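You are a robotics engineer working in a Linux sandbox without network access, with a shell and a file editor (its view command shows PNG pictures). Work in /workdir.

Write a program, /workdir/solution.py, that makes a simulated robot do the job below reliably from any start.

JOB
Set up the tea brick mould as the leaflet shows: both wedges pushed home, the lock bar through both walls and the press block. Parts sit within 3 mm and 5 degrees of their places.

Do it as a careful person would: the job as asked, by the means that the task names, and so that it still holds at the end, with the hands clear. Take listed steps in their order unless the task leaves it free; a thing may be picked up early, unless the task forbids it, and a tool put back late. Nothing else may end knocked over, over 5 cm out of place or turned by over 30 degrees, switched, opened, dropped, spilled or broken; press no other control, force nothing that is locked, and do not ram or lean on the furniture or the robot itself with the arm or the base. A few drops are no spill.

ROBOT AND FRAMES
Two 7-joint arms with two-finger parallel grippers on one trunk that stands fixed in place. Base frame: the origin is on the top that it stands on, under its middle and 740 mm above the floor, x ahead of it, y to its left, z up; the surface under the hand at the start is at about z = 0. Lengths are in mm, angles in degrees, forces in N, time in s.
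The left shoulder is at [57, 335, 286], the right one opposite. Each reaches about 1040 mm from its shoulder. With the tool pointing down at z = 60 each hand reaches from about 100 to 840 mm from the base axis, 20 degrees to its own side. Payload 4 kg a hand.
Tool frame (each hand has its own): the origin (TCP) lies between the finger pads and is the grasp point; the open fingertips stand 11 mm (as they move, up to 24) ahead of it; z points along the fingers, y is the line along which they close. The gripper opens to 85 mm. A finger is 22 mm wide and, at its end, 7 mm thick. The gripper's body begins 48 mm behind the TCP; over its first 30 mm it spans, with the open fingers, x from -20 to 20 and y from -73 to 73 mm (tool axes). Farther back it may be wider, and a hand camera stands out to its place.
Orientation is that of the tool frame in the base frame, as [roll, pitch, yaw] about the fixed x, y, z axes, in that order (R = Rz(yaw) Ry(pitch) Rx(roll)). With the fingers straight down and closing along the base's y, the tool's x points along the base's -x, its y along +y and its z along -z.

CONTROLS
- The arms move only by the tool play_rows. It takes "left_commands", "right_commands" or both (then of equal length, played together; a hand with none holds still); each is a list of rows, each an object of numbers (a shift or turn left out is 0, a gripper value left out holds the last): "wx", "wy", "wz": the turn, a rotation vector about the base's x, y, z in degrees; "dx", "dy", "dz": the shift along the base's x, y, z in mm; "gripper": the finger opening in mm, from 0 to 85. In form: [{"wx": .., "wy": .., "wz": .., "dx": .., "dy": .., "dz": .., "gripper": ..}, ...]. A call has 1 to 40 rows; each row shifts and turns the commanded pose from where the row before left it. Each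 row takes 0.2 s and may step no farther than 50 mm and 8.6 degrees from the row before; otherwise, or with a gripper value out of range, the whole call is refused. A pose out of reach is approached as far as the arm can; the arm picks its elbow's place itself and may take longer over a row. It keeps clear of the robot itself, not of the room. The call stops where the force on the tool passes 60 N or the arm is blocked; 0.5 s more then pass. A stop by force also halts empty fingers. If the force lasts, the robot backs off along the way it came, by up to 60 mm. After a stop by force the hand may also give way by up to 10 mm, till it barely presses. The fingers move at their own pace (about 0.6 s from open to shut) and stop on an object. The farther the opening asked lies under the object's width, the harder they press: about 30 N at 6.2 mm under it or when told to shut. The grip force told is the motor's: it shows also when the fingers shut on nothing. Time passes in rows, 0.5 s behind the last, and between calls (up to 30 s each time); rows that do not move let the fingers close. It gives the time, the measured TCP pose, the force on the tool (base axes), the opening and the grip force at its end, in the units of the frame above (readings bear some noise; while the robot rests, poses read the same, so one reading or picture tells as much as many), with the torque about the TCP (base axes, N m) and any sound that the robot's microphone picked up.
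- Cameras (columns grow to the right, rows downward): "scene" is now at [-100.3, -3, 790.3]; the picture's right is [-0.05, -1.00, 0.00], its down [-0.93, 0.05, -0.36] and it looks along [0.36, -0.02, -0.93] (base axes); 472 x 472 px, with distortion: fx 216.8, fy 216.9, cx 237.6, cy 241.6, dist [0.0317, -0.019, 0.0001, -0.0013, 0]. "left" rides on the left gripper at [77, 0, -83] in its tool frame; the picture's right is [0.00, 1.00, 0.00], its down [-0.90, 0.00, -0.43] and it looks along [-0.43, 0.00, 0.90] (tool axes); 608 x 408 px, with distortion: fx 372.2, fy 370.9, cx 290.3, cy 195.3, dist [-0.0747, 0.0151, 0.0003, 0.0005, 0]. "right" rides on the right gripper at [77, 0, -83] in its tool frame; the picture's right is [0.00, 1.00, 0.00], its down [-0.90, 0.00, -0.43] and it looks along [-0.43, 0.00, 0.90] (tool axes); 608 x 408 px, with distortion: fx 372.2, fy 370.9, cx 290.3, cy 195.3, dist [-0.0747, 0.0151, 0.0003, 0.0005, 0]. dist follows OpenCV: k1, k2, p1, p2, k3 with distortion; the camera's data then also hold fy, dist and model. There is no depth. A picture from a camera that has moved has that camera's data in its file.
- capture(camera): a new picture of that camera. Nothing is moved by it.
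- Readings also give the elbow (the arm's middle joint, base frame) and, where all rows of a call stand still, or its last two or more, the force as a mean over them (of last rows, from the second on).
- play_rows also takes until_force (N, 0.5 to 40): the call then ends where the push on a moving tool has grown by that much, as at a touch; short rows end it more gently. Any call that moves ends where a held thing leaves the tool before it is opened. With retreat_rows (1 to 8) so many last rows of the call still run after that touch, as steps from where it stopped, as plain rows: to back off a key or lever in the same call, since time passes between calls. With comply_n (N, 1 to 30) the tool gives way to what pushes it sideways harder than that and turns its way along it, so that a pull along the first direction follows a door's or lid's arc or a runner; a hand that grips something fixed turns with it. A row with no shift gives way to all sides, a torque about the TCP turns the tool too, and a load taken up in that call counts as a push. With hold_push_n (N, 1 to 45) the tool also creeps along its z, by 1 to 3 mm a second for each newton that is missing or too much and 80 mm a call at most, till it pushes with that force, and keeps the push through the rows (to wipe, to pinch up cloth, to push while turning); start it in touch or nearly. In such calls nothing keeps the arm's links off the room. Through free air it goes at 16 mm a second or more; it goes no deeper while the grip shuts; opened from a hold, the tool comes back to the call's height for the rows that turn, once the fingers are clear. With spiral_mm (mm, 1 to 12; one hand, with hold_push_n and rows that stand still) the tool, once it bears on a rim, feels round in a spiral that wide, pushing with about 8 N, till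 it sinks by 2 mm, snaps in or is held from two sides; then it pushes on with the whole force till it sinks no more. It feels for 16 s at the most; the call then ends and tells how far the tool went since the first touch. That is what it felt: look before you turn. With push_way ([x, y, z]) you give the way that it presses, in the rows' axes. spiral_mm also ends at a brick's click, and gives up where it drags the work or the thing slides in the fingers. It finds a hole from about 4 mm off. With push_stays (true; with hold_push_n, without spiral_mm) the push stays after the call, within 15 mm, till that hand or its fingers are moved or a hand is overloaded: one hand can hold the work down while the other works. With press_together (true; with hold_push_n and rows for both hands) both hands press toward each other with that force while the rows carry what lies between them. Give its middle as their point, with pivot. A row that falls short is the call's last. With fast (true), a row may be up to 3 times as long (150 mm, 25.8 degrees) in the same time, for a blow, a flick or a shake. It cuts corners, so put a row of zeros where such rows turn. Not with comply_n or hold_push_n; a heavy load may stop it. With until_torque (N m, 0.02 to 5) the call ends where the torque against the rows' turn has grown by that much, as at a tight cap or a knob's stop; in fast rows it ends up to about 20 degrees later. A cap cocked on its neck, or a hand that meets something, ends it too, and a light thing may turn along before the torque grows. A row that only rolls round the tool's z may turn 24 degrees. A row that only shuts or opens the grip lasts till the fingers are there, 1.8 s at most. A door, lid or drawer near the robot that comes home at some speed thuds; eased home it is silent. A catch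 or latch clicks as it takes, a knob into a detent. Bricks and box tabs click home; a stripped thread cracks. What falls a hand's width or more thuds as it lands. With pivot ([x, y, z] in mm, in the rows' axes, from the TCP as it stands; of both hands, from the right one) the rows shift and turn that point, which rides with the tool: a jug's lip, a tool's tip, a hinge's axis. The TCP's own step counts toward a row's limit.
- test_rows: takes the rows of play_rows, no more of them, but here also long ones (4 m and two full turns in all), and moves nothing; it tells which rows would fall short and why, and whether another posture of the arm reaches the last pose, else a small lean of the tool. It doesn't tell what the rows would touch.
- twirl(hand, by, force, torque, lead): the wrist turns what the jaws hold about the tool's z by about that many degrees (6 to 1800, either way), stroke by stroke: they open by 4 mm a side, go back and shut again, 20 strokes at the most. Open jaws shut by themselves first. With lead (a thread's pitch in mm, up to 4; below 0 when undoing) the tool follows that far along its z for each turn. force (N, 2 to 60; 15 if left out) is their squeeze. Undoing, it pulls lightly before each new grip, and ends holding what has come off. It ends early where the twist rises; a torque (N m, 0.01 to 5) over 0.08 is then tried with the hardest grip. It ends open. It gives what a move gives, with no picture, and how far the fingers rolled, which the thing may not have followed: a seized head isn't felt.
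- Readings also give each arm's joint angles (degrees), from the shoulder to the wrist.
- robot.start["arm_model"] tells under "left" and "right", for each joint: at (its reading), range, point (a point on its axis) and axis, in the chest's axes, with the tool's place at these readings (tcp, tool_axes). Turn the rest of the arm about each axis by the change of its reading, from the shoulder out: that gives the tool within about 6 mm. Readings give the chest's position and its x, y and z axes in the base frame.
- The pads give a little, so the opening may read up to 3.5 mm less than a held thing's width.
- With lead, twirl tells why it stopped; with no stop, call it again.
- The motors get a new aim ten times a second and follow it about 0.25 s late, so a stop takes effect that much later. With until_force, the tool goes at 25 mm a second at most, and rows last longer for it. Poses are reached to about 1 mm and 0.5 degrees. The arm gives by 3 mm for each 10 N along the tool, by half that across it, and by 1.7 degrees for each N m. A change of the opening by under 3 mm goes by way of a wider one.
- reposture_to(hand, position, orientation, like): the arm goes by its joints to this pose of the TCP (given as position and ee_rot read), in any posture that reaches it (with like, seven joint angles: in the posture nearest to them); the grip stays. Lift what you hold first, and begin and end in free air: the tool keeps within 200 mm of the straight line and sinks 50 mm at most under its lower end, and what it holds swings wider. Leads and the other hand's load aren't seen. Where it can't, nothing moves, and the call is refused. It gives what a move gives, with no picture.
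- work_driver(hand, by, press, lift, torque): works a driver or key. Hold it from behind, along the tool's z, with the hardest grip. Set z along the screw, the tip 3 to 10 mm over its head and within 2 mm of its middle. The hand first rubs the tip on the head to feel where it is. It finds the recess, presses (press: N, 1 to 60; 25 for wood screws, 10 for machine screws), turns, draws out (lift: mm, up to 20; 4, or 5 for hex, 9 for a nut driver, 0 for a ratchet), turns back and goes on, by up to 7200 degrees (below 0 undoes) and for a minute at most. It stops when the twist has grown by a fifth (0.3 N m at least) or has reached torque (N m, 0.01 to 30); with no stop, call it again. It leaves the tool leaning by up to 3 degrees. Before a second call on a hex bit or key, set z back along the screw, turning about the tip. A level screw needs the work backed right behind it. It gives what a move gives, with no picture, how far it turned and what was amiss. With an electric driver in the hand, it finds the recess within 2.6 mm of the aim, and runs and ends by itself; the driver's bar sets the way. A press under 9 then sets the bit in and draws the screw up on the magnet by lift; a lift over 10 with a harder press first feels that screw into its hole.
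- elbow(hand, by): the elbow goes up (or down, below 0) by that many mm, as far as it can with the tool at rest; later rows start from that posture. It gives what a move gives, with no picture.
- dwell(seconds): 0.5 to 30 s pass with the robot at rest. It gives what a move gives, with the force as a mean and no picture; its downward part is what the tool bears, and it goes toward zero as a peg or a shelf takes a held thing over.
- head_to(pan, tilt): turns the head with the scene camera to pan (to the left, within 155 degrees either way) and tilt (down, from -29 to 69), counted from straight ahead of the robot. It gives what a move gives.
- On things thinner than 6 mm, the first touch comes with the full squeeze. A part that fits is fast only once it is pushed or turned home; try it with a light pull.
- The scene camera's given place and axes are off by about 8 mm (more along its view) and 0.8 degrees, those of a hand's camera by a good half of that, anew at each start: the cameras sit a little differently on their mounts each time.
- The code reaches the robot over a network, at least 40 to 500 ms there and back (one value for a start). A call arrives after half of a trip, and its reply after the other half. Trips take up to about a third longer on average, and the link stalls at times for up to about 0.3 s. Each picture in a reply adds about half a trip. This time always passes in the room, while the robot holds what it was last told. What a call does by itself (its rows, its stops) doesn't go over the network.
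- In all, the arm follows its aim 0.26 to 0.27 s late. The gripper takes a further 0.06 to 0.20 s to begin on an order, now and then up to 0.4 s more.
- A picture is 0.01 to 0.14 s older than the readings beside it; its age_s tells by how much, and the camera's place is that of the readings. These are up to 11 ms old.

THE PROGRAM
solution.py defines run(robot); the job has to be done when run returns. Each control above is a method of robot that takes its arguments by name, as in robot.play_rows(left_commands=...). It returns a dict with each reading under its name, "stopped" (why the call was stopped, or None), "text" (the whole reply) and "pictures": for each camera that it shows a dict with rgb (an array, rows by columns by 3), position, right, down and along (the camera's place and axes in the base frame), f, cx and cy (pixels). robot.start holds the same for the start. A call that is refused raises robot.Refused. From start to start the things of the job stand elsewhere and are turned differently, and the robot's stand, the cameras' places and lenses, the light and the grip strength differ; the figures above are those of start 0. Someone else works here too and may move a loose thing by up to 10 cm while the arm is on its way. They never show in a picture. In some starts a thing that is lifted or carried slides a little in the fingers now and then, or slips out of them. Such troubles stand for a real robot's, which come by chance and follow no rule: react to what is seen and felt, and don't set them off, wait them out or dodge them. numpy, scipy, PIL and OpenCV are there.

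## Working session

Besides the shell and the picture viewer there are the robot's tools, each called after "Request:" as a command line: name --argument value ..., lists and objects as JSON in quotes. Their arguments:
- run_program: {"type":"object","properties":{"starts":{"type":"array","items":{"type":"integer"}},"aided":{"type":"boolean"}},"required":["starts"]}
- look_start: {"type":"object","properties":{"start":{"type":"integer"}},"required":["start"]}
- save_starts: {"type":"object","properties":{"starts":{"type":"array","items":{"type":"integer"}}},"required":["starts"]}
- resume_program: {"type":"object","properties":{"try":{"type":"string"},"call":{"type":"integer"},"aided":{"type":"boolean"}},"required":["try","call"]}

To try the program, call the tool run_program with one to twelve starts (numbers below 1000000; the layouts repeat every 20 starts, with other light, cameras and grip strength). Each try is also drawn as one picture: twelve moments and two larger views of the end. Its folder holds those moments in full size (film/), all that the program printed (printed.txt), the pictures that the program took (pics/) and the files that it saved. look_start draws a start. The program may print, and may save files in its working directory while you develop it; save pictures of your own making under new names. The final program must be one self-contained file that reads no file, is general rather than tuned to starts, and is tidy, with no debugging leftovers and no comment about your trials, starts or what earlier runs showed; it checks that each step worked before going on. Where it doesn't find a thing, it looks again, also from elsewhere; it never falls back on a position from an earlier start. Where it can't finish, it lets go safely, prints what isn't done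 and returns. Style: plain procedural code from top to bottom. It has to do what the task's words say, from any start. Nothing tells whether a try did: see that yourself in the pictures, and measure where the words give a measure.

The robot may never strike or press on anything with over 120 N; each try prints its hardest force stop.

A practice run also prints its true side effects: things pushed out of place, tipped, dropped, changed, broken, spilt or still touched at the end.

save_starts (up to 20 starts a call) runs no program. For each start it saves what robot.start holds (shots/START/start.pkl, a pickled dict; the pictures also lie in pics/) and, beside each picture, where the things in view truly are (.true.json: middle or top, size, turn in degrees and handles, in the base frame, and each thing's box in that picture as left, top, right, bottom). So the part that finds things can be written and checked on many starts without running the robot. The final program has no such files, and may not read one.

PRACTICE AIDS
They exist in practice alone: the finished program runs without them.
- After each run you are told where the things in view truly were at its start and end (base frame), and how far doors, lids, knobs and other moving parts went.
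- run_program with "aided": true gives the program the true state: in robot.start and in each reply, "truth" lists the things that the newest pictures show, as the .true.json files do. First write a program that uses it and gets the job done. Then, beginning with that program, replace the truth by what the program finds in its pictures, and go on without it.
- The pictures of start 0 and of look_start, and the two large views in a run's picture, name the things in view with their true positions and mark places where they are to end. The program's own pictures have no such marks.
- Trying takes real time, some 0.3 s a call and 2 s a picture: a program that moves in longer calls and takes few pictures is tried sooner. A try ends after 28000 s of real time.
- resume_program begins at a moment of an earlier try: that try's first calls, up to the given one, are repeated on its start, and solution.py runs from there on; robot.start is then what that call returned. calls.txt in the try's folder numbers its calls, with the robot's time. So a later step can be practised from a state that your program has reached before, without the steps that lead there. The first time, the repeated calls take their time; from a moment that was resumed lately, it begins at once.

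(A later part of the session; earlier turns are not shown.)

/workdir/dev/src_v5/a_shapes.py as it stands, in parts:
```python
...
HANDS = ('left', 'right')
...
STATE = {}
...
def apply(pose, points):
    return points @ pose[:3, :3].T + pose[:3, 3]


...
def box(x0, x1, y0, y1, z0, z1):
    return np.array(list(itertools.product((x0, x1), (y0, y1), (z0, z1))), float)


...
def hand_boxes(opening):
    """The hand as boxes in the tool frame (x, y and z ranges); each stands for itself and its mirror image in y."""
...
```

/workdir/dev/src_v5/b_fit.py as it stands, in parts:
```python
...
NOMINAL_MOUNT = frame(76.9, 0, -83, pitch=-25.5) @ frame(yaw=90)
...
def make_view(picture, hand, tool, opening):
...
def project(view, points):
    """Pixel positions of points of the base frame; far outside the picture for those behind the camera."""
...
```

```bash
cd /workdir && cat src/g_steps.py
```

```text
# ---------------------------------------------------------------- picking and seating

# How far a held part may be off if it has kept its place in the fingers, if it has slid down, and if it was pushed about.
HELD_FAST, SLID, PUSHED = (0.2, 0.3, 0.1, 0.1, 0.1, 0.4), (0.2, 0.3, 4, 0.2, 4, 0.4), (4, 0.3, 4, 0.2, 8, 0.4)
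# Heights over the seat at which a part first meets a narrow gap, the highest first.
ENTRIES = {'plate': (2.7,), 'long wall': (7.8,), 'short wall': (64,), 'wedge': (20,), 'press block': (41.5, 13.5)}
# Where to try next, in mm across the way in, when a part does not enter.
SEARCH = [(0, 0), (0, 0), (0.8, 0), (-0.8, 0), (0, 0.8), (0, -0.8), (0, 0), (0.9, 0.9), (-0.9, -0.9), (0.9, -0.9), (-0.9, 0.9),
          (1.6, 0), (-1.6, 0), (0, 1.6), (0, -1.6)]
BAR_SEARCH = [(0, 0), (0, 3), (0, -3), (0, 6), (3, 0), (-3, 0), (0, -6), (0, 9)]


def close_on(hand, kind, width):
    set_fingers(hand, 0)
    if not -4.5 < reading(hand, 'opening') - width < 1.3 + width / 30:
        raise Setback(f'the fingers did not close on the {kind}')


def let_go(hand):
    set_fingers(hand, STATE['load'].pop(hand)['width'] + 7)


def rise(hand, height):
    line_to(hand, raised(tool_of(hand), height), 5, until_force=12)


def come_down(hand, tool, kind):
    """Bring the open fingers from over a part down round it."""
    for distance in (HOVER - 15, 4, 0):
        if line_to(hand, backed(tool, distance), 5, until_force=6) and distance:
            raise Setback(f'the fingers met something on their way to the {kind}')


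def pick(plan):
    """Take the part and lift it. Returns False, with the hand still open, if it lies otherwise than was planned for."""
    hand, thing, width = plan['hand'], plan['thing'], plan['width']
    planned = thing['pose']
    make_way_for(hand)
    travel(hand, backed(taking_pose(planned, plan), HOVER), plan['opening'])
    views = [look(hand)]
    if planned[2, 2] > 0.999 and planned[2, 3] < 2:
        fit_either_way(views, thing, STATE['things'], 24)
    else:
        fit(views, [thing], (1.5, 1.5, 0.2, 0.2, 0.2, 1.5), STATE['things'])
    if agreement(views, thing, STATE['things']) < 0.5:
        raise Setback(f"the {thing['kind']} is not where it was")
    if max(map(norm, difference(planned, thing['pose']))) > 5:
        return False
    tool = taking_pose(thing['pose'], plan)
    come_down(hand, tool, thing['kind'])
    close_on(hand, thing['kind'], width)
    shift, turn = difference(np.eye(4), inv(tool) @ tool_of(hand))
    in_hand = inv(plan['grip'] @ frame(shift[0], 0, shift[2], pitch=turn[1]))
    STATE['load'][hand] = dict(thing=thing, width=width, in_hand=in_hand, gripped=in_hand, origin=thing['pose'])
    rise(hand, 45)
    return True


def check_load(hand, view):
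    """Measure how the part sits in the fingers; tell how well the picture bears that out.

    The part is taken to sit as it was gripped unless another pose fits the picture clearly better.
    """
    load, tool, results = STATE['load'][hand], view['tool'], []
    others = without(STATE['things'], load['thing'])
    level = frame(yaw=np.degrees(np.arctan2(-tool[0, 1], tool[1, 1])))
    for start, spread, reach, handicap in (('gripped', HELD_FAST, 0, 0), ('in_hand', HELD_FAST, 0, 0.04),
                                           ('in_hand', SLID, 16, 0.08), ('in_hand', PUSHED, 24, 0.2)):
        trial = dict(load['thing'], pose=tool @ load[start])
        fit([view], [trial], spread, others, axes=level, reach=reach)
        score = agreement([view], trial, others)
        results.append((score - handicap, score, trial['pose']))
    _, score, load['thing']['pose'] = max(results, key=lambda result: result[0])
    load['in_hand'] = inv(tool) @ load['thing']['pose']
    return score


def check_mould(view):
    """Measure where the bed and the parts in it are; tell how well the picture bears that out."""
    bed = the_bed()
    fit([view], [bed], (3, 3, 0.02, 0.01, 0.01, 2), STATE['things'], widths=(4, 2, 1.5))
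    if agreement([view], bed, STATE['things']) < 0.6:
        fit([view], [bed], ON_TABLE, STATE['things'], reach=30)
    fit([view], bed['parts'], IN_SEAT, STATE['things'], axes=bed['pose'], widths=(3, 2, 1.5))
    return agreement([view], bed, STATE['things'])


def on_bed(thing, point):
    return apply(inv(the_bed()['pose']) @ thing['pose'], np.array(point, float))


def aim(kind, seat):
    """The seat, in the base frame, adjusted to where the parts around it really are."""
    seat = seat.copy()
    walls = sorted(seated('long wall'), key=lambda wall: on_bed(wall, (0, 0, 0))[1])
    if kind == 'short wall':
        near, far = (max((on_bed(wall, (x, -2.5, 72)) for x in (-48.2, 48.2)), key=lambda end: end[0] * seat[0, 3]) for wall in walls)
        seat = moved(seat, 0, (0, 0, np.degrees(np.arctan2(near[0] - far[0], far[1] - near[1]))))
        seat[:2, 3] = (near + far)[:2] / 2
    elif kind == 'wedge':
        face = on_bed(walls[int(seat[1, 3] > 0)], (0, 7.4, 35))[1]
        seat[1, 3] = face + np.sign(face) * 8.5
    elif kind == 'press block':
        seat[0, 3] = np.mean([on_bed(wall, (0, 0, 36))[0] for wall in seated('short wall')])
        seat[1, 3] = np.mean([on_bed(wall, (0, 0, 72))[1] for wall in walls])
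    elif kind == 'lock bar':
        near, far = (on_bed(wall, (0, 0, 57.15)) for wall in walls)
        seat = moved(seat, 0, (0, 0, np.degrees(np.arctan2(near[0] - far[0], far[1] - near[1]))))
        seat[0, 3] = (near + far)[0] / 2
    return the_bed()['pose'] @ seat


def take_aim(hand, seat):
    """Look at the mould and the held part; give the tool pose that has the part in its seat."""
    view, load = look(hand), STATE['load'][hand]
    if check_load(hand, view) < 0.4:
        raise Setback(f"the {load['thing']['kind']} has shifted in the fingers")
    if check_mould(view) < 0.5:
        raise Setback('the bed is not where it was')
    return aim(load['thing']['kind'], seat) @ inv(load['in_hand'])


def height_over(hand, pose):
    return tool_of(hand)[2, 3] - pose[2, 3]


def lower_into_seat(hand, kind, goal):
    """Bring the held part down through each narrow gap, feeling its way; tell whether it is surely all the way down."""
    home = take_aim(hand, goal['seat'])
    outward = goal['pose'][:3, 1] * (kind == 'wedge')
    line_to(hand, moved(raised(home, height_over(hand, home) - 3), 2.5 * outward), 4, until_force=5)
    for entry in ENTRIES[kind]:
        line_to(hand, moved(raised(home, entry + 4), 2.5 * outward), 4, until_force=5)
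        for offset in SEARCH:
            home = moved(take_aim(hand, goal['seat']), the_bed()['pose'][:3, :2] @ offset + 1.2 * outward)
            line_to(hand, raised(home, entry + 2), 1, until_force=4)
            line_to(hand, raised(home, entry - 5), 1, until_force=4)
            if height_over(hand, home) < max(entry - 2.5, 1.3):
                break
            rise(hand, 4)
        else:
            raise Setback(f'the {kind} does not go in')
    if goal['short']:
        return False
    home = moved(home, -1.2 * outward)
    if height_over(hand, home) > 5:
        line_to(hand, raised(home, 3), 4, until_force=8)
    line_to(hand, raised(home, -5), 1, until_force=6)
    if height_over(hand, home) > 8:
        raise Setback(f'the {kind} does not come down to its seat')
    return height_over(hand, home) < 1.5


def push_home(hand, part, force):
    """Press on top of a part with the shut fingertips, and feel that it has gone all the way down."""
    seat, around = aim(part['kind'], part['seat']), obstacles(hand, part)
    length, width, top = SHAPES[part['kind']]['corners'].max(0)
    tool = inv(seat) @ tool_of(hand)
    tool[1:3, 3] = -finger_reach(0) * tool[1:3, 2]
    tool[0, 3] = np.clip(tool[0, 3], -20, 20) - finger_reach(0) * tool[0, 2]
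    for offset in range(18):
        pads = apply(tool, pad_points(0)) + (0, offset, 0)
        over = (abs(pads[:, :2]) < (length, width)).all(1)
        home = seat @ moved(tool, (0, offset, top + 0.5 - pads[over, 2].min(initial=20)))
        if clearance(raised(home, -1), 0, around) > 0.3:
            break
    line_to(hand, raised(home, height_over(hand, home)))
    set_fingers(hand, 0)
    line_to(hand, raised(home, WEDGE_SHORT + 4), 5, until_force=5)
    line_to(hand, raised(home, -14), 2, until_force=force)
    line_to(hand, raised(home, 4), 3)
    line_to(hand, raised(home, -4), 1, until_force=4)
    if abs(height_over(hand, home)) > 2.5:
        raise Setback(f"the {part['kind']} does not go home")
    rise(hand, 60)


def thread_bar(hand, goal):
    """Slide the held bar through the near wall and the block, the hand giving way to the holes."""
    home = take_aim(hand, goal['seat'])
    outward = aim('lock bar', goal['seat'])[:3, 0] * goal['side']
    across = np.transpose([np.cross(outward, (0, 0, 1)), (0, 0, 1)])
    for offset in BAR_SEARCH:
        line_to(hand, moved(home, BAR_START * outward + across @ offset), 4, until_force=5)
        line_to(hand, moved(home, BAR_REGRIP * outward + across @ offset), 3, until_force=6, comply_n=1)
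        out = difference(home, tool_of(hand))[0] @ outward
        if out < BAR_REGRIP + 6:
            return
        line_to(hand, moved(tool_of(hand), (BAR_START - out) * outward), 4, comply_n=1)
    raise Setback('the lock bar does not go in')


def second_grip(plan, bar):
    """The tool pose that takes the threaded bar by its end, and by how much the bar is still off centre."""
    seat = aim('lock bar', plan['goal']['seat'])
    rest = seat[:3, 0] * (seat[:3, 0] @ difference(seat, bar['pose'])[0])
    return moved(seat @ frame(plan['goal']['side'] * BAR_REGRIP) @ plan['grip'], rest), rest


def centre_bar(plan):
    """Take the threaded bar by its end and push it on, till it stands out equally from both walls."""
    hand, bar = plan['hand'], seated('lock bar')[0]
    make_way_for(hand)
    for _ in range(5):
        travel(hand, backed(second_grip(plan, bar)[0], HOVER), plan['width'] + 8)
        view = look(hand)
        if check_mould(view) < 0.4 or check_seat([view], bar) < 0.45:
            raise Setback('the lock bar is not to be seen in the mould')
        tool, rest = second_grip(plan, bar)
        if norm(rest) < 1.5:
            return
        come_down(hand, tool, 'lock bar')
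        close_on(hand, 'lock bar', plan['width'])
        start = tool_of(hand)
        line_to(hand, moved(start, -rest), 3, until_force=8, comply_n=1)
        bar['pose'] = moved(bar['pose'], unit(rest) * (unit(rest) @ difference(start, tool_of(hand))[0]))
        set_fingers(hand, plan['width'] + 8)
        line_to(hand, backed(tool_of(hand), HOVER), 5, until_force=12)
    raise Setback('the lock bar does not go through')


def set_down(hand, pose):
    """Stand the held part on the table at that pose, and leave it there."""
    load = STATE['load'][hand]
    travel(hand, raised(pose, 80) @ inv(load['in_hand']))
    check_load(hand, look(hand))
    tool = pose @ inv(load['in_hand'])
    if not line_to(hand, raised(tool, 5), 5, until_force=4):
        line_to(hand, raised(tool, -6), 1, until_force=3)
    let_go(hand)
    load['thing']['pose'] = pose
    STATE['dropped'].add(load['thing']['kind'])
    top = apply(pose, SHAPES[load['thing']['kind']]['corners'])[:, 2].max()
    rise(hand, max(70, top + 45 - tool[2, 3]))


def carry(plan):
    """Take the part just picked to its goal. Tell whether it is seated now."""
    hand, thing, goal, kind = plan['hand'], plan['thing'], plan['goal'], plan['thing']['kind']
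    if 'seat' not in goal:
        set_down(hand, goal['pose'])
        return False
    travel(hand, way_in(kind, goal, plan['grip'])[0])
    down = thread_bar(hand, goal) if kind == 'lock bar' else lower_into_seat(hand, kind, goal)
    let_go(hand)
    rise(hand, 60)
    thing['seat'] = goal['seat']
    if kind != 'lock bar':
        thing['pose'] = aim(kind, goal['seat'])
        if kind == 'wedge' or not down:
            push_home(hand, thing, 28 if kind == 'wedge' else 10)
        view = look(hand)
        if check_mould(view) < 0.4 or (kind != 'wedge' and check_seat([view], thing) < 0.45):
            raise Setback(f'the {kind} is not to be seen in its seat')
    the_bed()['parts'].append(thing)
    return True


def push_clear(thing):
    """Push a part that leaves the fingers no room out into the open."""
    for hand, tool, shift, drag in itertools.islice(pushes(thing), 1):
        STATE['failed'][hand].append(tool)
        STATE['dropped'].add(thing['kind'])
        make_way_for(hand)
        travel(hand, backed(tool, HOVER), 7)
        set_fingers(hand, 0)
        come_down(hand, tool, thing['kind'])
        if drag:
            play(hand, pause(8) + rows_between(tool, moved(tool, shift), 3), hold_push_n=5, until_force=14)
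        else:
            line_to(hand, moved(tool, shift), 3, until_force=7)
            line_to(hand, moved(tool_of(hand), -4 * unit(shift)), 3, until_force=7)
        rise(hand, 70)


def seat_part(kind):
    for _ in range(10):
        choices = loose_parts(kind)
        plan = next_carry(choices)
        if not plan:
            push_clear(choices[0])
            raise Setback(f'the {kind} lay where no grip brings it to its seat')
        STATE['plan'] = plan
        failed = STATE['failed'][plan['hand']]
        failed.append(plan['thing']['pose'] @ plan['grip'])
        if can_carry(plan):
            done = pick(plan) and carry(plan)
            failed.pop()
            if done:
                return
    raise Setback(f'the {kind} does not get to its seat')


# ---------------------------------------------------------------- the job

MOST_ATTEMPTS = 7


def start_high():
    for hand in HANDS:
        line_to(hand, raised(tool_of(hand), 400 - tool_of(hand)[2, 3]), 40)
    for hand in HANDS:
        swing_to(hand, joints_for(hand, overhead_pose(330, 450 * SIDE[hand])))


def free_hands():
    """Put back whatever a hand still holds, and lift both hands clear."""
    for hand in HANDS:
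        load = STATE['load'].get(hand)
        if load:
            rise(hand, max(0, 100 - load['thing']['pose'][2, 3]))
            set_down(hand, load['origin'])
        elif tool_of(hand)[2, 3] < 150 or reading(hand, 'opening') < 5:
            set_fingers(hand, reading(hand, 'opening') + 7)
            rise(hand, 70)


def lower_loads():
    """Lower whatever could not be put back till it rests on something, and let go of it there."""
    for hand in list(STATE['load']):
        line_to(hand, raised(tool_of(hand), -tool_of(hand)[2, 3]), 5, until_force=4)
        let_go(hand)
        rise(hand, 70)


def park_hands():
    for hand in HANDS:
        make_way_for(hand)


def build_mould():
    free_hands()
    if STATE['calibrated']:
        look_again()
    else:
        first_look()
    for kind in ORDER[parts_done():]:
        seat_part(kind)
    centre_bar(STATE['plan'])


def worked(step):
    try:
        step()
    except Setback as setback:
        print('Setback:', setback)
        return False
    return True


def fresh_state(robot):
    return dict(robot=robot, reply=robot.start, things=[], load={}, leaflets=np.zeros((0, 3)), calibrated=False,
                dropped=set(), failed={hand: [] for hand in HANDS}, aim={hand: np.eye(4) for hand in HANDS})


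def run(robot):
    build_shapes()
    STATE.update(fresh_state(robot))
    worked(start_high)
    setbacks = []
    while not worked(build_mould):
        setbacks.append(parts_done())
        if setbacks.count(parts_done()) == MOST_ATTEMPTS:
            print('Not done:', ', '.join(ORDER[parts_done():]) or 'centring the lock bar')
            break
    else:
        print('The mould is set up.')
    for step in (free_hands, lower_loads, park_hands):
        worked(step)
```

```bash
cd /workdir && cat src/e_survey.py dev/stress2.py dev/debug.py 2>/dev/null; ls dev; ls
```

```text
# ---------------------------------------------------------------- looking around

WANTED = {'bed': 1, 'press block': 1, 'long wall': 2, 'plate': 1, 'short wall': 2, 'wedge': 2, 'lock bar': 1}
ORDER = ('plate', 'long wall', 'long wall', 'short wall', 'short wall', 'wedge', 'wedge', 'press block', 'lock bar')
IN_SEAT = (0.5, 0.5, 0.1, 0.3, 0.1, 0.4)
SURVEYS = ([(330, 450), (330, 150)], [(450, 120), (450, 400), (280, 680)], [(230, 30), (380, 580), (400, 280)])


def the_bed():
    return STATE['things'][0]


def seated(kind):
    return [part for part in the_bed()['parts'] if part['kind'] == kind]


def parts_done():
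    return len(the_bed()['parts']) if STATE['things'] else 0


def next_kind():
    return (*ORDER, None)[parts_done()]


def overhead_pose(x, y):
    """The tool pose from which the hand's camera looks almost straight down from high above that spot."""
    return frame(x, y, 520, pitch=-20) @ DOWN @ frame(*-NOMINAL_MOUNT[:3, 3])


def survey(spots):
    views = []
    for hand in HANDS:
        if tool_of(HANDS[hand == 'left'])[1, 3] * SIDE[hand] > -400:
            make_way_for(hand)
        for x, y in spots:
            travel(hand, overhead_pose(x, y * SIDE[hand]), 85)
            views.append(look(hand))
    return views


def viewpoints(hand, target, count):
    """Up to `count` reachable tool poses that see the target from close by and from different sides."""
    around = obstacles(hand)
    options = []
    for distance, pitch, yaw in itertools.product((240, 320, 420), (0, -20, 15, -40), range(0, 360, 15)):
        camera = frame(*target, yaw, pitch) @ DOWN @ moved(NOMINAL_MOUNT, -NOMINAL_MOUNT[:3, 3]) @ frame(z=-distance)
        pose = camera @ inv(NOMINAL_MOUNT)
        if leeway(hand, pose) > 4 and clearance(pose, 85, around) > 25:
            options.append((distance / 4 + abs(pitch), yaw, pose))
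    chosen = []
    while options and len(chosen) < count:
        chosen.append(min(options, key=lambda option: option[0] - min([abs(wrap(option[1] - other[1])) for other in chosen] + [120])))
        options = [option for option in options if abs(wrap(option[1] - chosen[-1][1])) > 25]
    return sorted((pose for _, _, pose in chosen), key=lambda pose: joints_for(hand, pose)[6])


def look_around(spot, count):
    """Close pictures of a spot from several sides, by each hand in turn."""
    for hand in HANDS[::-1]:
        make_way_for(hand)
        for pose in viewpoints(hand, spot, count):
            if route(hand, pose, 85):
                travel(hand, pose, 85)
                yield look(hand)


def calibrate(bed, views):
    """Find how the hand cameras sit on their mounts, by looking at the bed from several sides."""
    fit(views, [bed], ON_TABLE, reach=14, calibrate=True)
    close = []
    for view in look_around(centre_of(bed), 4):
        close.append(view)
        fit(views + close, [bed], ON_TABLE, reach=30, calibrate=True)
    if min((agreement([view], bed) for view in close), default=0) < 0.5:
        raise Setback('the pictures of the bed do not agree')
    return close


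def missing_parts():
    known = [thing['kind'] for thing in STATE['things']]
    return [kind for kind, count in WANTED.items() for _ in range(count - known.count(kind))]


def find_fallen(views, kind):
    """A part that lies anyhow, or None: find its colour over the mat, then look there from several sides."""
    cells = lattice((-60, -840, 3), (700, 840, 130), 6)
    mat = ndimage.binary_closing(STATE['bare'], np.ones((45, 45)))
    votes = sum(colour_votes(view, kind, STATE['things'], cells) for view in views)
    votes = ndimage.gaussian_filter(np.maximum(votes, 0) ** 2, 1.5) * np.exp(-norm(cells - centre_of(the_bed()), axis=3) / 300)
    votes[~mat[tuple(((cells - FLOOR_PLAN[0, 0]) // CELL).astype(int).T[:2])].T] = 0
    for post in (*SHOULDERS.values(), np.zeros(3)):
        votes[norm((cells - post)[..., :2], axis=3) < 65] = 0
    for _ in range(5 if kind == next_kind() else 2):
        spot = cells.reshape(-1, 3)[votes.argmax()]
        votes[norm(cells - spot, axis=3) < 60] = 0
        close = list(look_around(spot, 3))
        if close and (thing := find_anyhow(close, kind, STATE['things'], spot)):
            return thing
    return None


def find_parts(views):
    """Find the loose parts: first those that stand as they did, with more pictures while any is missing, then the others."""
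    for spots in (*SURVEYS[1:], None):
        for kind in missing_parts():
            if kind not in STATE['dropped'] and (thing := find(views, kind, STATE['things'])):
                STATE['things'].append(thing)
        if spots and missing_parts():
            views += survey(spots)
    map_table(views)
    for kind in missing_parts():
        if thing := find_in_seat(views, kind) or find_fallen(views, kind):
            STATE['things'].append(thing)
    map_strangers()


def first_look():
    """Find the bed, calibrate the hand cameras on it, and find the parts."""
    STATE.update(things=[], mount={hand: NOMINAL_MOUNT for hand in HANDS})
    views, beds = [], []
    for spots in SURVEYS:
        if not beds:
            views += survey(spots)
            map_table(views)
            beds = [bed for view in views if (bed := find([view], 'bed', [], least=0.45))]
    if not beds:
        raise Setback('the bed is not to be seen')
    STATE['things'] = [dict(max(beds, key=lambda bed: bed['score']), parts=[])]
    close = calibrate(the_bed(), views)
    find_parts(views)
    fit(views + close, STATE['things'], ON_TABLE, widths=(3, 2, 1.5), calibrate=True)
    STATE['calibrated'] = True


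def find_mould(views):
    """Find the bed again, with the parts that sit in it; tell whether it is there."""
    bed, results = the_bed(), []
    rough = [pose for view in views for _, pose in guesses(view, 'bed', [])]
    last = bed['pose']
    for pose in [last, *rough, *(pose @ frame(yaw=180) for pose in rough)]:
        put(bed, pose)
        fit(views, [bed], ON_TABLE, bed['parts'], reach=8)
        mould = [bed, *bed['parts']]
        score = np.mean([agreement(views, thing, mould) for thing in mould]) * min(1, agreement(views, bed, mould) / 0.55)
        results.append((score - norm(difference(last, bed['pose'])[1]) / 3000, bed['pose']))
    score, pose = max(results, key=lambda result: result[0])
    put(bed, pose if score > 0.4 else last)
    return score > 0.4


def check_seat(views, part):
    """Measure a part that should be in its seat, or the bar along its holes; tell how well the pictures bear that out."""
    slides = part['kind'] == 'lock bar'
    fit(views, [part], (5, 0.5, 0.1, 0.1, 0.1, 0.4) if slides else IN_SEAT, STATE['things'], axes=part['pose'], widths=(4, 2, 1.5))
    return agreement(views, part, STATE['things']) * min(1, own_colour(views, part, STATE['things']) / 0.3)


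def find_in_seat(views, kind):
    """The part that is next in turn, now added to the mould, if it has come to rest in its seat after all; else None."""
    if kind != next_kind():
        return None
    outs = range(-64, 65, 4) if kind == 'lock bar' else (0,)
    trials = [dict(kind=kind, seat=goal['seat'], pose=goal['pose'] @ frame(out)) for goal in seats_for(kind)[:4] for out in outs]
    scores = [check_seat(views, trial) for trial in trials]
    if max(scores) < 0.6:
        return None
    the_bed()['parts'].append(trials[np.argmax(scores)])
    return the_bed()['parts'][-1]


def look_again():
    """After a setback nothing is taken for granted: find the mould and all loose parts afresh."""
    views = survey(SURVEYS[0])
    for spots in SURVEYS[1:]:
        if find_mould(views):
            break
        views += survey(spots)
    STATE['things'] = [the_bed(), *the_bed()['parts']]
    find_parts(views)




# deliberate drops over and beside the mould (development only)
import os
_rng = np.random.default_rng(int.from_bytes(os.urandom(4), 'big'))
_carry, _dropped = carry, []
def carry(plan):
    kind, hand = plan['thing']['kind'], plan['hand']
    step = parts_done()
    if 'seat' in plan['goal'] and step not in _dropped:
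        _dropped.append(step)
        if _rng.random() < _CHANCE:
            end = way_in(kind, plan['goal'], plan['grip'])[0]
            back = unit((tool_of(hand) - end)[:3, 3] * (1, 1, 0))
            shift, turn = difference(tool_of(hand), end); f = _rng.uniform(0, 1) ** 1.3
            pose = moved(tool_of(hand), f * shift + (0, 0, (1 - f) * max(shift[2], 0) * _rng.uniform(0.3, 1) + _rng.uniform(5, 25)), f * turn + _rng.normal(0, 5, 3))
            if route(hand, pose, plan['width'], STATE['load'][hand]) and leeway(hand, pose) > 0:
                travel(hand, pose)
                log('######## DROP', kind, _six(inv(the_bed()['pose']) @ plan['thing']['pose']))
                del STATE['load'][hand]; STATE['dropped'].add(kind)
                set_fingers(hand, plan['width'] + 7)
                raise Setback('deliberate drop')
    return _carry(plan)
_CHANCE = 0.5
_trace('find_anyhow', lambda r, v, k, known, spot: f"{k} spot {spot} " + (f"{_six(r['pose'])} {r['score']:.2f}" if r else 'None') + ' truth ' + str([(t['centre'], t['yaw'], t['tilt']) for t in STATE['truth'] or [] if NAMES_.get(t['name']) == k]) + (f" middle {middle_of(r)}" if r else ''))
NAMES_ = {'iron mould bed': 'bed', 'brass pattern plate': 'plate', 'long mould wall': 'long wall', 'short mould wall': 'short wall', 'dark wedge': 'wedge', 'press block': 'press block', 'steel lock bar': 'lock bar'}
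_ff = find_fallen
def find_fallen(views, kind):
    _STATES['fallen', _N[0]] = dict(_state(), kind=kind, n_views=len(views))
    return _ff(views, kind)


# ======== development only ========
import warnings; warnings.simplefilter('ignore')
import pickle, time, traceback, copy, functools
np.set_printoptions(precision=1, suppress=True, linewidth=300)
_LOG = open('log.txt', 'w'); _VIEWS = []; _N = [0]
def log(*a): print(f"[{_N[0]} {STATE['reply']['time']:.0f}s]", *a, file=_LOG, flush=True)
def _six(T): return np.r_[T[:3, 3], Rotation.from_matrix(T[:3, :3]).as_euler('xyz', degrees=True)]
def _state(): return copy.deepcopy({k: v for k, v in STATE.items() if k not in ('robot', 'reply', 'truth')})
class _Robot:
    def __init__(self, robot): self.r = robot; self.start = robot.start; self.Refused = robot.Refused
    def __getattr__(self, name):
        def f(**kw):
            try: out = getattr(self.r, name)(**kw)
            except self.Refused as e:
                _N[0] += 1; log('   !! REFUSED', name, kw if name != 'play_rows' else '', e); raise
            _N[0] += 1
            if name == 'capture':
                _VIEWS.append(dict(n=_N[0], pic=dict(out['pictures'][kw['camera']], rgb=cv2.imencode('.jpg', out['pictures'][kw['camera']]['rgb'], [cv2.IMWRITE_JPEG_QUALITY, 97, cv2.IMWRITE_JPEG_SAMPLING_FACTOR, cv2.IMWRITE_JPEG_SAMPLING_FACTOR_444])[1]), hand=kw['camera'], tool=tool_of(kw['camera']), opening=reading(kw['camera'], 'opening'), truth=out.get('truth')))
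                STATE['truth'] = out.get('truth')
            elif name != 'test_rows':
                h = kw.get('hand') or ('left' if 'left_commands' in kw else 'right')
                extra = [l for l in out['text'].split('\n') if l.strip() and not l.startswith(('left_', 'right_', 'time', 'chest', 'head', 'truth', 'left joints', 'right joints', 'stopped in row'))]
                st = out['stopped']
                if st and 'the force on the tool changed' in st: st = 'touch'
                if st or extra: log('   !!', name, st, out[h + '_wrist_force'], extra)
            return out
        return f
def _trace(name, show):
    fn = globals()[name]
    def g(*a, **k):
        try: r = fn(*a, **k)
        except Setback as e:
            log(name, 'SETBACK', e); raise
        s = show(r, *a, **k)
        if s: log(name, s)
        return r
    globals()[name] = g
def _snap():
    if _VIEWS: _VIEWS[-1].update(things=[dict(kind=t['kind'], pose=t['pose'].copy(), placed=not is_loose(t)) for t in STATE['things']], mount=dict(STATE['mount']))
    return ''
def _err(h, pose): return np.concatenate(difference(pose, tool_of(h)))
def _onbed(t): return _six(inv(t['seat']) @ inv(the_bed()['pose']) @ t['pose'])
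def _list(): return '\n' + '\n'.join(f"      {t['kind']} {_six(t['pose'])} {t['score']:.2f}" for t in STATE['things'] if 'seat' not in t)
_trace('line_to', lambda r, h, pose, *a, **k: f"{a} {k} err {_err(h, pose)} F {reading(h, 'wrist_force')} op {reading(h, 'opening')}")
_trace('travel', lambda r, h, pose, *a, **k: f"{h} {_six(pose)} dq {np.abs(np.array(reading(h, 'joint angles')) - joints_for(h, pose)).max():.0f}")
_trace('set_fingers', lambda r, h, o: f"{o:.1f} -> {reading(h, 'opening')} grip {reading(h, 'grip_force')} F {reading(h, 'wrist_force')}")
_trace('check_load', lambda r, h, *a: f"{r:.2f} in_hand {_six(STATE['load'][h]['in_hand'])}" + _snap())
_trace('check_mould', lambda r, *a: f"{r:.2f} bed {_six(the_bed()['pose'])[[0, 1, 5]]} " + ' '.join(f"{t['kind'][:2]}{_onbed(t)}" for t in the_bed()['parts'][-2:]) + _snap())
_trace('check_seat', lambda r, v, t: len(v) == 1 and f"{t['kind']} {r:.2f} colour {own_colour(v, t, STATE['things']):.2f} {_onbed(t)}" + _snap())
_trace('find_in_seat', lambda r, v, k: r and f"{k} parts {parts_done()}")
_trace('push_clear', lambda r, t: 'done')
_trace('centre_bar', lambda r, p: 'done')
_trace('first_look', lambda r: _list() + str([np.concatenate(difference(NOMINAL_MOUNT, STATE['mount'][h])) for h in HANDS]) + _snap())
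_trace('look_again', lambda r: _list() + _snap())
_trace('find_mould', lambda r, v: f"{r} {_six(the_bed()['pose'])}")
def _planned(p, choices):
    _STATES[_N[0]] = _state(); kind = choices[0]['kind']
    if not p: return '==== NO PLAN ' + kind + str(_six(choices[0]['pose']))
    return f"==== {kind} {p['hand']} grip {_six(p['grip'])} roll {p['roll']} op {p['opening']:.0f} cost {p['cost']:.1f} " + (f"seat {p['goal']['short']}" if 'seat' in p['goal'] else f"stage {_six(p['goal']['pose'])}")
_STATES = {}
_trace('next_carry', _planned)
_trace('pick', lambda r, p: f"{r}")
_trace('carry', lambda r, p: f"{r}")
_trace('fit_either_way', lambda r, v, t, o, reach=0: reach and f"{t['kind']} {r:.2f} {_six(t['pose'])}" + _snap())
_run = run
def run(robot):
    t0 = time.time()
    try: _run(_Robot(robot))
    except Exception:
        traceback.print_exc(file=_LOG); print('CRASH', traceback.format_exc()[-300:])
    log('real time', time.time() - t0, 'cpu', time.process_time(), 'MB', __import__('resource').getrusage(0).ru_maxrss // 1024); _LOG.close()
    pickle.dump(dict(views=_VIEWS, states=_STATES, state=_state()), open('views.pkl', 'wb'))
_resume.py
col.pkl
data.py
debug.py
ed.py
g1.py
geo.py
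handlook.py
kin.py
lib0.py
m1.pkl
m2.pkl
m2.py
measure.py
mkresume.py
one_part.py
pull.py
sheet.py
show.py
slips.py
sol_020.py
sol_021.py
src_v1
src_v2
src_v3
src_v4
src_v5
stress.py
stress2.py
survey_fit.pkl
t1.py
t10.py
t2.py
t3.py
t4.py
t5.py
t6.py
t7.py
t8.py
t9.py
w1.py
w2.py
x_bar.py
x_drag.py
x_self.py
build.py
dev
dump.py
lg.sh
pics
runs
shots
solution.py
src
start0
```

```bash
cd /workdir && cat dev/t8.py dev/t4.py dev/ed.py build.py lg.sh dev/mkresume.py
```

```text
exec(open('/workdir/dev/data.py').read())
def six(T): return np.round(np.r_[T[:3, 3], Rotation.from_matrix(T[:3, :3]).as_euler('xyz', degrees=True)])
import warnings; warnings.simplefilter('ignore')
for a in sys.argv[1:]:
    run,_,n=a.partition(':')
    D=pickle.load(open(f'/workdir/runs/{run}/views.pkl','rb')); STATE.update(D['states'][int(n)] if n else D['state']); STATE['failed']={h:[] for h in HANDS}
    map_strangers(); kind=ORDER[parts_done()]
    for step in range(6):
        t0=time.time(); ch=loose_parts(kind); p=next_carry(ch)
        if p:
            print(a,kind,f'{time.time()-t0:.0f}s',p['hand'],'grip',six(p['grip']),p['roll'],p['opening'],round(p['cost'],1),'seat' if 'seat' in p['goal'] else six(p['goal']['pose']),flush=True)
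            if 'seat' in p['goal']: break
            p['thing']['pose']=p['goal']['pose']
        else:
            t1=time.time(); q=next(pushes(ch[0]),None)
            print(a,kind,f'{t1-t0:.0f}s no plan; push {time.time()-t1:.0f}s',q and (q[0],six(q[1]),q[2].round(),q[3]),'from',centre_of(ch[0]).round(),flush=True)
            if not q: break
            ch[0]['pose']=moved(ch[0]['pose'],q[2]-5*unit(q[2]))
exec(open('/workdir/dev/data.py').read())
F=pickle.load(open('dev/survey_fit.pkl','rb'))
for n in map(int,sys.argv[1:]):
    views,_,t=survey_data(n); STATE['mount'],things=F[n]
    map_table(views); STATE['things']=things; map_strangers(); things[0]['parts']=[]; assert things[0]['kind']=='bed'
    line=''; t0=time.time()
    for kind in ORDER:
        line+=' '+kind[:2]+':'
        while True:
            p=next_carry(loose_parts(kind))
            if not p:
                line+='NONE'; x=[x for x in things if x['kind']==kind and is_loose(x)][0]; g=seats_for(kind)[0]; x.update(pose=g['pose'],seat=g['seat']); things[0]['parts'].append(x); break
            x=p['thing']; g=p['grip']; a=taking_pose(x['pose'],p); b=way_in(kind,p['goal'],g)[0]
            r=route(p['hand'],b,p['width'],dict(thing=x,in_hand=inv(g)),raised(a,45))
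            r0=route(p['hand'],backed(a,HOVER),min(85,p['width']+16),None,parking_pose(p['hand']))
            line+=f"{p['hand'][0]}{p['cost']:.0f}t{np.degrees(np.arccos(-g[2,2])):.0f}"+(' NOROUTE' if r is None else f'h{max(q[0][2,3] for q in r):.0f}/{len(r)}'+(f"R{p['roll']}" if p['roll'] else ''))+(' NOROUTE0' if r0 is None else '')
            x['pose']=p['goal']['pose']
            if 'seat' in p['goal']: x['seat']=p['goal']['seat']; things[0]['parts'].append(x); break
            line+='>'
    print(n,round(time.time()-t0),line,flush=True)
def sub(p, pairs):
    s=open(p).read()
    for a,b in pairs:
        assert s.count(a)==1, (p,a,s.count(a))
        s=s.replace(a,b)
    open(p,'w').write(s)
def between(p,a,b,new):
    s=open(p).read(); i=s.index(a); j=s.index(b,i) if b else len(s)
    open(p,'w').write(s[:i]+new+s[j:])
import glob,sys
s=''.join(open(f).read() for f in sorted(glob.glob('/workdir/src/*.py')))
for extra in sys.argv[1:]: s+=open(f'/workdir/dev/{extra}.py').read()
open('/workdir/solution.py','w').write(s); compile(s,'solution.py','exec'); print(len(s.splitlines()),'lines')
#!/bin/bash
# usage: lg.sh run from to [pattern]
grep -v "^ *File\|^    " runs/$1/log.txt | sed -E 's/ +/ /g; s/\[ /[/g; s/ \]/]/g; s/\{\} //; s/\{.until_force.: ([0-9]+)\}/uf\1/; s/line_to/L/; s/!! play_rows/!!/; s/-0\. /0 /g; s/\. / /g' | awk -v a=$2 -v b=$3 '{n=substr($1,2)+0; if (n>=a && n<=b) print}' | grep -E "${4:-.}" | cut -c1-${W:-200}
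# usage: mkresume.py RUN CALL BODYFILE  -> solution.py that restores STATE as at that call and runs body()
import sys,pickle,base64,zlib,subprocess
D=pickle.load(open(f'/workdir/runs/{sys.argv[1]}/views.pkl','rb')); st=D['states'][int(sys.argv[2])]
blob=base64.b64encode(zlib.compress(pickle.dumps(st))).decode()
open('/workdir/dev/_resume.py','w').write(f'''

import base64, zlib
def _run(robot):
    build_shapes()
    STATE.update(fresh_state(robot))
    STATE.update(pickle.loads(zlib.decompress(base64.b64decode("{blob}"))))
    _N[0] = {sys.argv[2]}
    body()
'''+open(sys.argv[3]).read())
subprocess.run(['python','/workdir/build.py','debug','_resume'])
```

```bash
cd /workdir && cat dev/handlook.py dev/x_self.py dev/data.py; ls runs/015_start9 runs/015_start9/pics | head -60
```

```text
def run(robot):
    build_shapes()
    STATE.update(robot=_Robot(robot), reply=robot.start, things=[], load={}, leaflets=np.zeros((0, 3)), aim={hand: np.eye(4) for hand in HANDS}, mount={hand: NOMINAL_MOUNT for hand in HANDS})
    start_high()
    swing_to('left', frame(330, 120, 330, 90) @ DOWN)
    cam = frame(330, -170, 390) ; cam[:3, :3] = np.transpose([(-1, 0, 0), (0, 0, 1), (0, 1, 0)])
    p = cam @ inv(NOMINAL_MOUNT); log(leeway('right', p), joints_for('right', p))
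    swing_to('right', p)
    out = []
    for yaw in (90, 0):
        swing_to('left', frame(330, 120, 330, yaw) @ DOWN)
        for o in (0, 26, 56, 85):
            set_fingers('left', o); set_fingers('left', o)
            look('right'); out.append((_VIEWS[-1], tool_of('left'), reading('left', 'opening')))
    pickle.dump(out, open('hand.pkl', 'wb'))
def body():
    make_way_for('left')
    for (yaw, pitch, z) in [(y, p, z) for z in (110, 200, 290) for y, p in ((0, 0), (90, 0), (-90, 0), (-45, 0), (0, 25), (180, 0))]:
        for name, start, way in (('shoulder', (330, -330), (-1, 0)), ('shoulder side', (110, -110), (-0.22, -0.975)), ('trunk', (300, 0), (-1, 0))):
            pose = frame(*start, z, yaw, pitch) @ DOWN
            if leeway('left', pose) < 0 or z < 150 and name != 'shoulder': continue
            here = tool_of('left')
            try:
                top = raised(pose, 0)
                if route('left', here, top, 56) is None: log('noroute', name, yaw, pitch, z); continue
                travel('left', top, 56)
            except Setback: continue
            r = STATE['robot'].test_rows(left_commands=[dict(dx=way[0] * 6, dy=way[1] * 6)] * 40)
            log('SELF', name, yaw, pitch, z, r['text'][:400].replace('\n', ' '))
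import glob,pickle,sys,time
import numpy as np
np.set_printoptions(precision=2,suppress=True,linewidth=170)
for f in sorted(glob.glob('/workdir/src/*.py')): exec(compile(open(f).read(),f,'exec'))
build_shapes(); STATE.update(failed={h:[] for h in HANDS},dropped=set(),load={})
NAMES={'iron mould bed':('bed',0),'brass pattern plate':('plate',0),'long mould wall':('long wall',0),'short mould wall':('short wall',90),'dark wedge':('wedge',0),'press block':('press block',0),'steel lock bar':('lock bar',90)}
def true_things(truth):
    return [dict(kind=NAMES[t['name']][0],pose=frame(t['centre'][0],t['centre'][1],TABLE,t['yaw']+NAMES[t['name']][1])) for t in truth if t['name'] in NAMES]
def old_view(s):
    T=np.eye(4); T[:3,3],T[:3,:3]=s['pose']
    v=make_view(s['pic'],s['hand'],T,s['opening']); v['rgb']=s['pic']['rgb']; return v
def survey_data(n):
    d=pickle.load(open(sorted(glob.glob(f'/workdir/runs/0[01][089]_start{n}/shots.pkl'))[0],'rb'))
    import json
    t=json.load(open(f'/workdir/shots/{n}/pics/000_scene.true.json'))['things']
    STATE['mount']={h:NOMINAL_MOUNT.copy() for h in HANDS}
    return [old_view(s) for s in d['shots']],true_things(t),t
def draw(view,things,k=2,flip=True):
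    im=cv2.resize(np.clip(view['image'],0,255).astype(np.uint8)[:,:,::-1],None,fx=k,fy=k,interpolation=cv2.INTER_CUBIC)
    for t in things:
        w,px,ac=visible_edges(view,t,things)
        for q in px: cv2.circle(im,tuple(np.round((q*k+(k-1)/2)*16).astype(int)),12,(0,0,255),-1,cv2.LINE_AA,4)
    return im[::-1,::-1] if flip else im
def yaw_of(T): return np.degrees(np.arctan2(T[1,0],T[0,0]))
runs/015_start9:
calls.txt
film
film.png
hand.pkl
log.txt
pics
printed.txt
solution.py

runs/015_start9/pics:
000_left.json
000_left.png
000_right.json
000_right.png
000_scene.json
000_scene.png
014_right.json
014_right.png
018_right.json
018_right.png
021_right.json
021_right.png
025_right.json
025_right.png
030_right.json
030_right.png
034_right.json
034_right.png
037_right.json
037_right.png
041_right.json
041_right.png
```

```bash
cd /workdir && export OMP_NUM_THREADS=1 OPENBLAS_NUM_THREADS=1 && sed -n 1,60p src/b_fit.py && cat > dev/t11.py <<'E'
exec(open('/workdir/dev/data.py').read())
out=pickle.load(open('runs/015_start9/hand.pkl','rb'))
STATE['mount']={h:NOMINAL_MOUNT.copy() for h in HANDS}
ims=[]
for k in (1,5):
    v,tool,op=out[k]
    pic=dict(v['pic']); 
    if pic['rgb'].ndim<3: pic['rgb']=cv2.imdecode(pic['rgb'],1)
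    view=make_view(pic,v['hand'],v['tool'],v['opening'])
    im=cv2.resize(np.clip(view['image'],0,255).astype(np.uint8)[:,:,::-1],None,fx=2,fy=2,interpolation=cv2.INTER_CUBIC)
    for b in hand_boxes(op):
        for s in (1,-1):
            c=box(*b)*(1,s,1)
            px=project(view,apply(tool,c))
            px=px[0] if isinstance(px,tuple) else px
            for a in range(8):
                for bit in (1,2,4):
                    if not a&bit: cv2.line(im,tuple((px[a]*2).astype(int)),tuple((px[a|bit]*2).astype(int)),(0,0,255),1)
    ims.append(im[:,200:1000])
cv2.imwrite('/tmp/a.png',np.hstack(ims))
E
python dev/t11.py
```

```text
# ---------------------------------------------------------------- measuring by edges

NOMINAL_MOUNT = frame(76.9, 0, -83, pitch=-25.5) @ frame(yaw=90)
ON_TABLE = (20, 20, 0.02, 0.01, 0.01, 20)
ADRIFT = (10, 10, 10, 15, 15, 15)


def make_view(picture, hand, tool, opening):
    rgb = np.asarray(picture['rgb'], np.float32)
    smooth = cv2.GaussianBlur(rgb, (0, 0), 0.7)
    grain = np.median(norm(smooth[:, 1:] - smooth[:, :-1], axis=2))
    return dict(hand=hand, tool=tool, opening=opening, image=smooth, faint=max(2.0, 1.6 * grain),
                focal=np.array([picture['f'], picture['fy']]), middle=np.array([picture['cx'], picture['cy']]),
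                distortion=np.array(picture['dist'], float))


def camera_of(view):
    return view['tool'] @ STATE['mount'][view['hand']]


def project(view, points):
    """Pixel positions of points of the base frame; far outside the picture for those behind the camera."""
    local = apply(inv(camera_of(view)), points)
    x, y = np.clip(local[:, :2] / np.maximum(local[:, 2:], 1), -1.5, 1.5).T
    k1, k2, p1, p2, k3 = view['distortion']
    r = x * x + y * y
    radial = 1 + r * (k1 + r * (k2 + r * k3))
    bent = np.stack([x * radial + 2 * p1 * x * y + p2 * (r + 2 * x * x),
                     y * radial + 2 * p2 * x * y + p1 * (r + 2 * y * y)], 1)
    return bent * view['focal'] + view['middle']


def in_picture(view, pixels, border=5):
    return ((pixels > border) & (pixels < np.array(view['image'].shape[1::-1]) - 1 - border)).all(1)


def sample(image, pixels):
    pixels = pixels.astype(np.float32)
    return cv2.remap(image, pixels[..., 0], pixels[..., 1], cv2.INTER_CUBIC, borderMode=cv2.BORDER_REPLICATE)


def hidden(planes, pose, eye, points):
    """Which points lie behind a shape, seen from the eye."""
    normals, offsets = planes
    eye, points = apply(inv(pose), eye), apply(inv(pose), points)
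    rates = normals @ (points - eye).T
    crossings = (offsets - normals @ eye)[..., None] / np.where(abs(rates) < 1e-9, 1e-9, rates)
    enter = np.where(rates < 0, crossings, 0).max(1, initial=0)
    leave = np.where(rates < 0, 1, crossings).min(1, initial=1)
    return (enter < leave).any(0)


def behind_fingers(view, points):
    grown = hand_boxes(view['opening'])[:7] + [-1.5, 1.5, -1, 2, -1, 1.5]
    planes = face_planes(mirrored(1, [box(*limits) for limits in grown]))
    return hidden(planes, view['tool'], camera_of(view)[:3, 3], points)


def in_sight(view, things, points):
    """The indices of those points that neither the fingers nor the things hide from the camera."""
```

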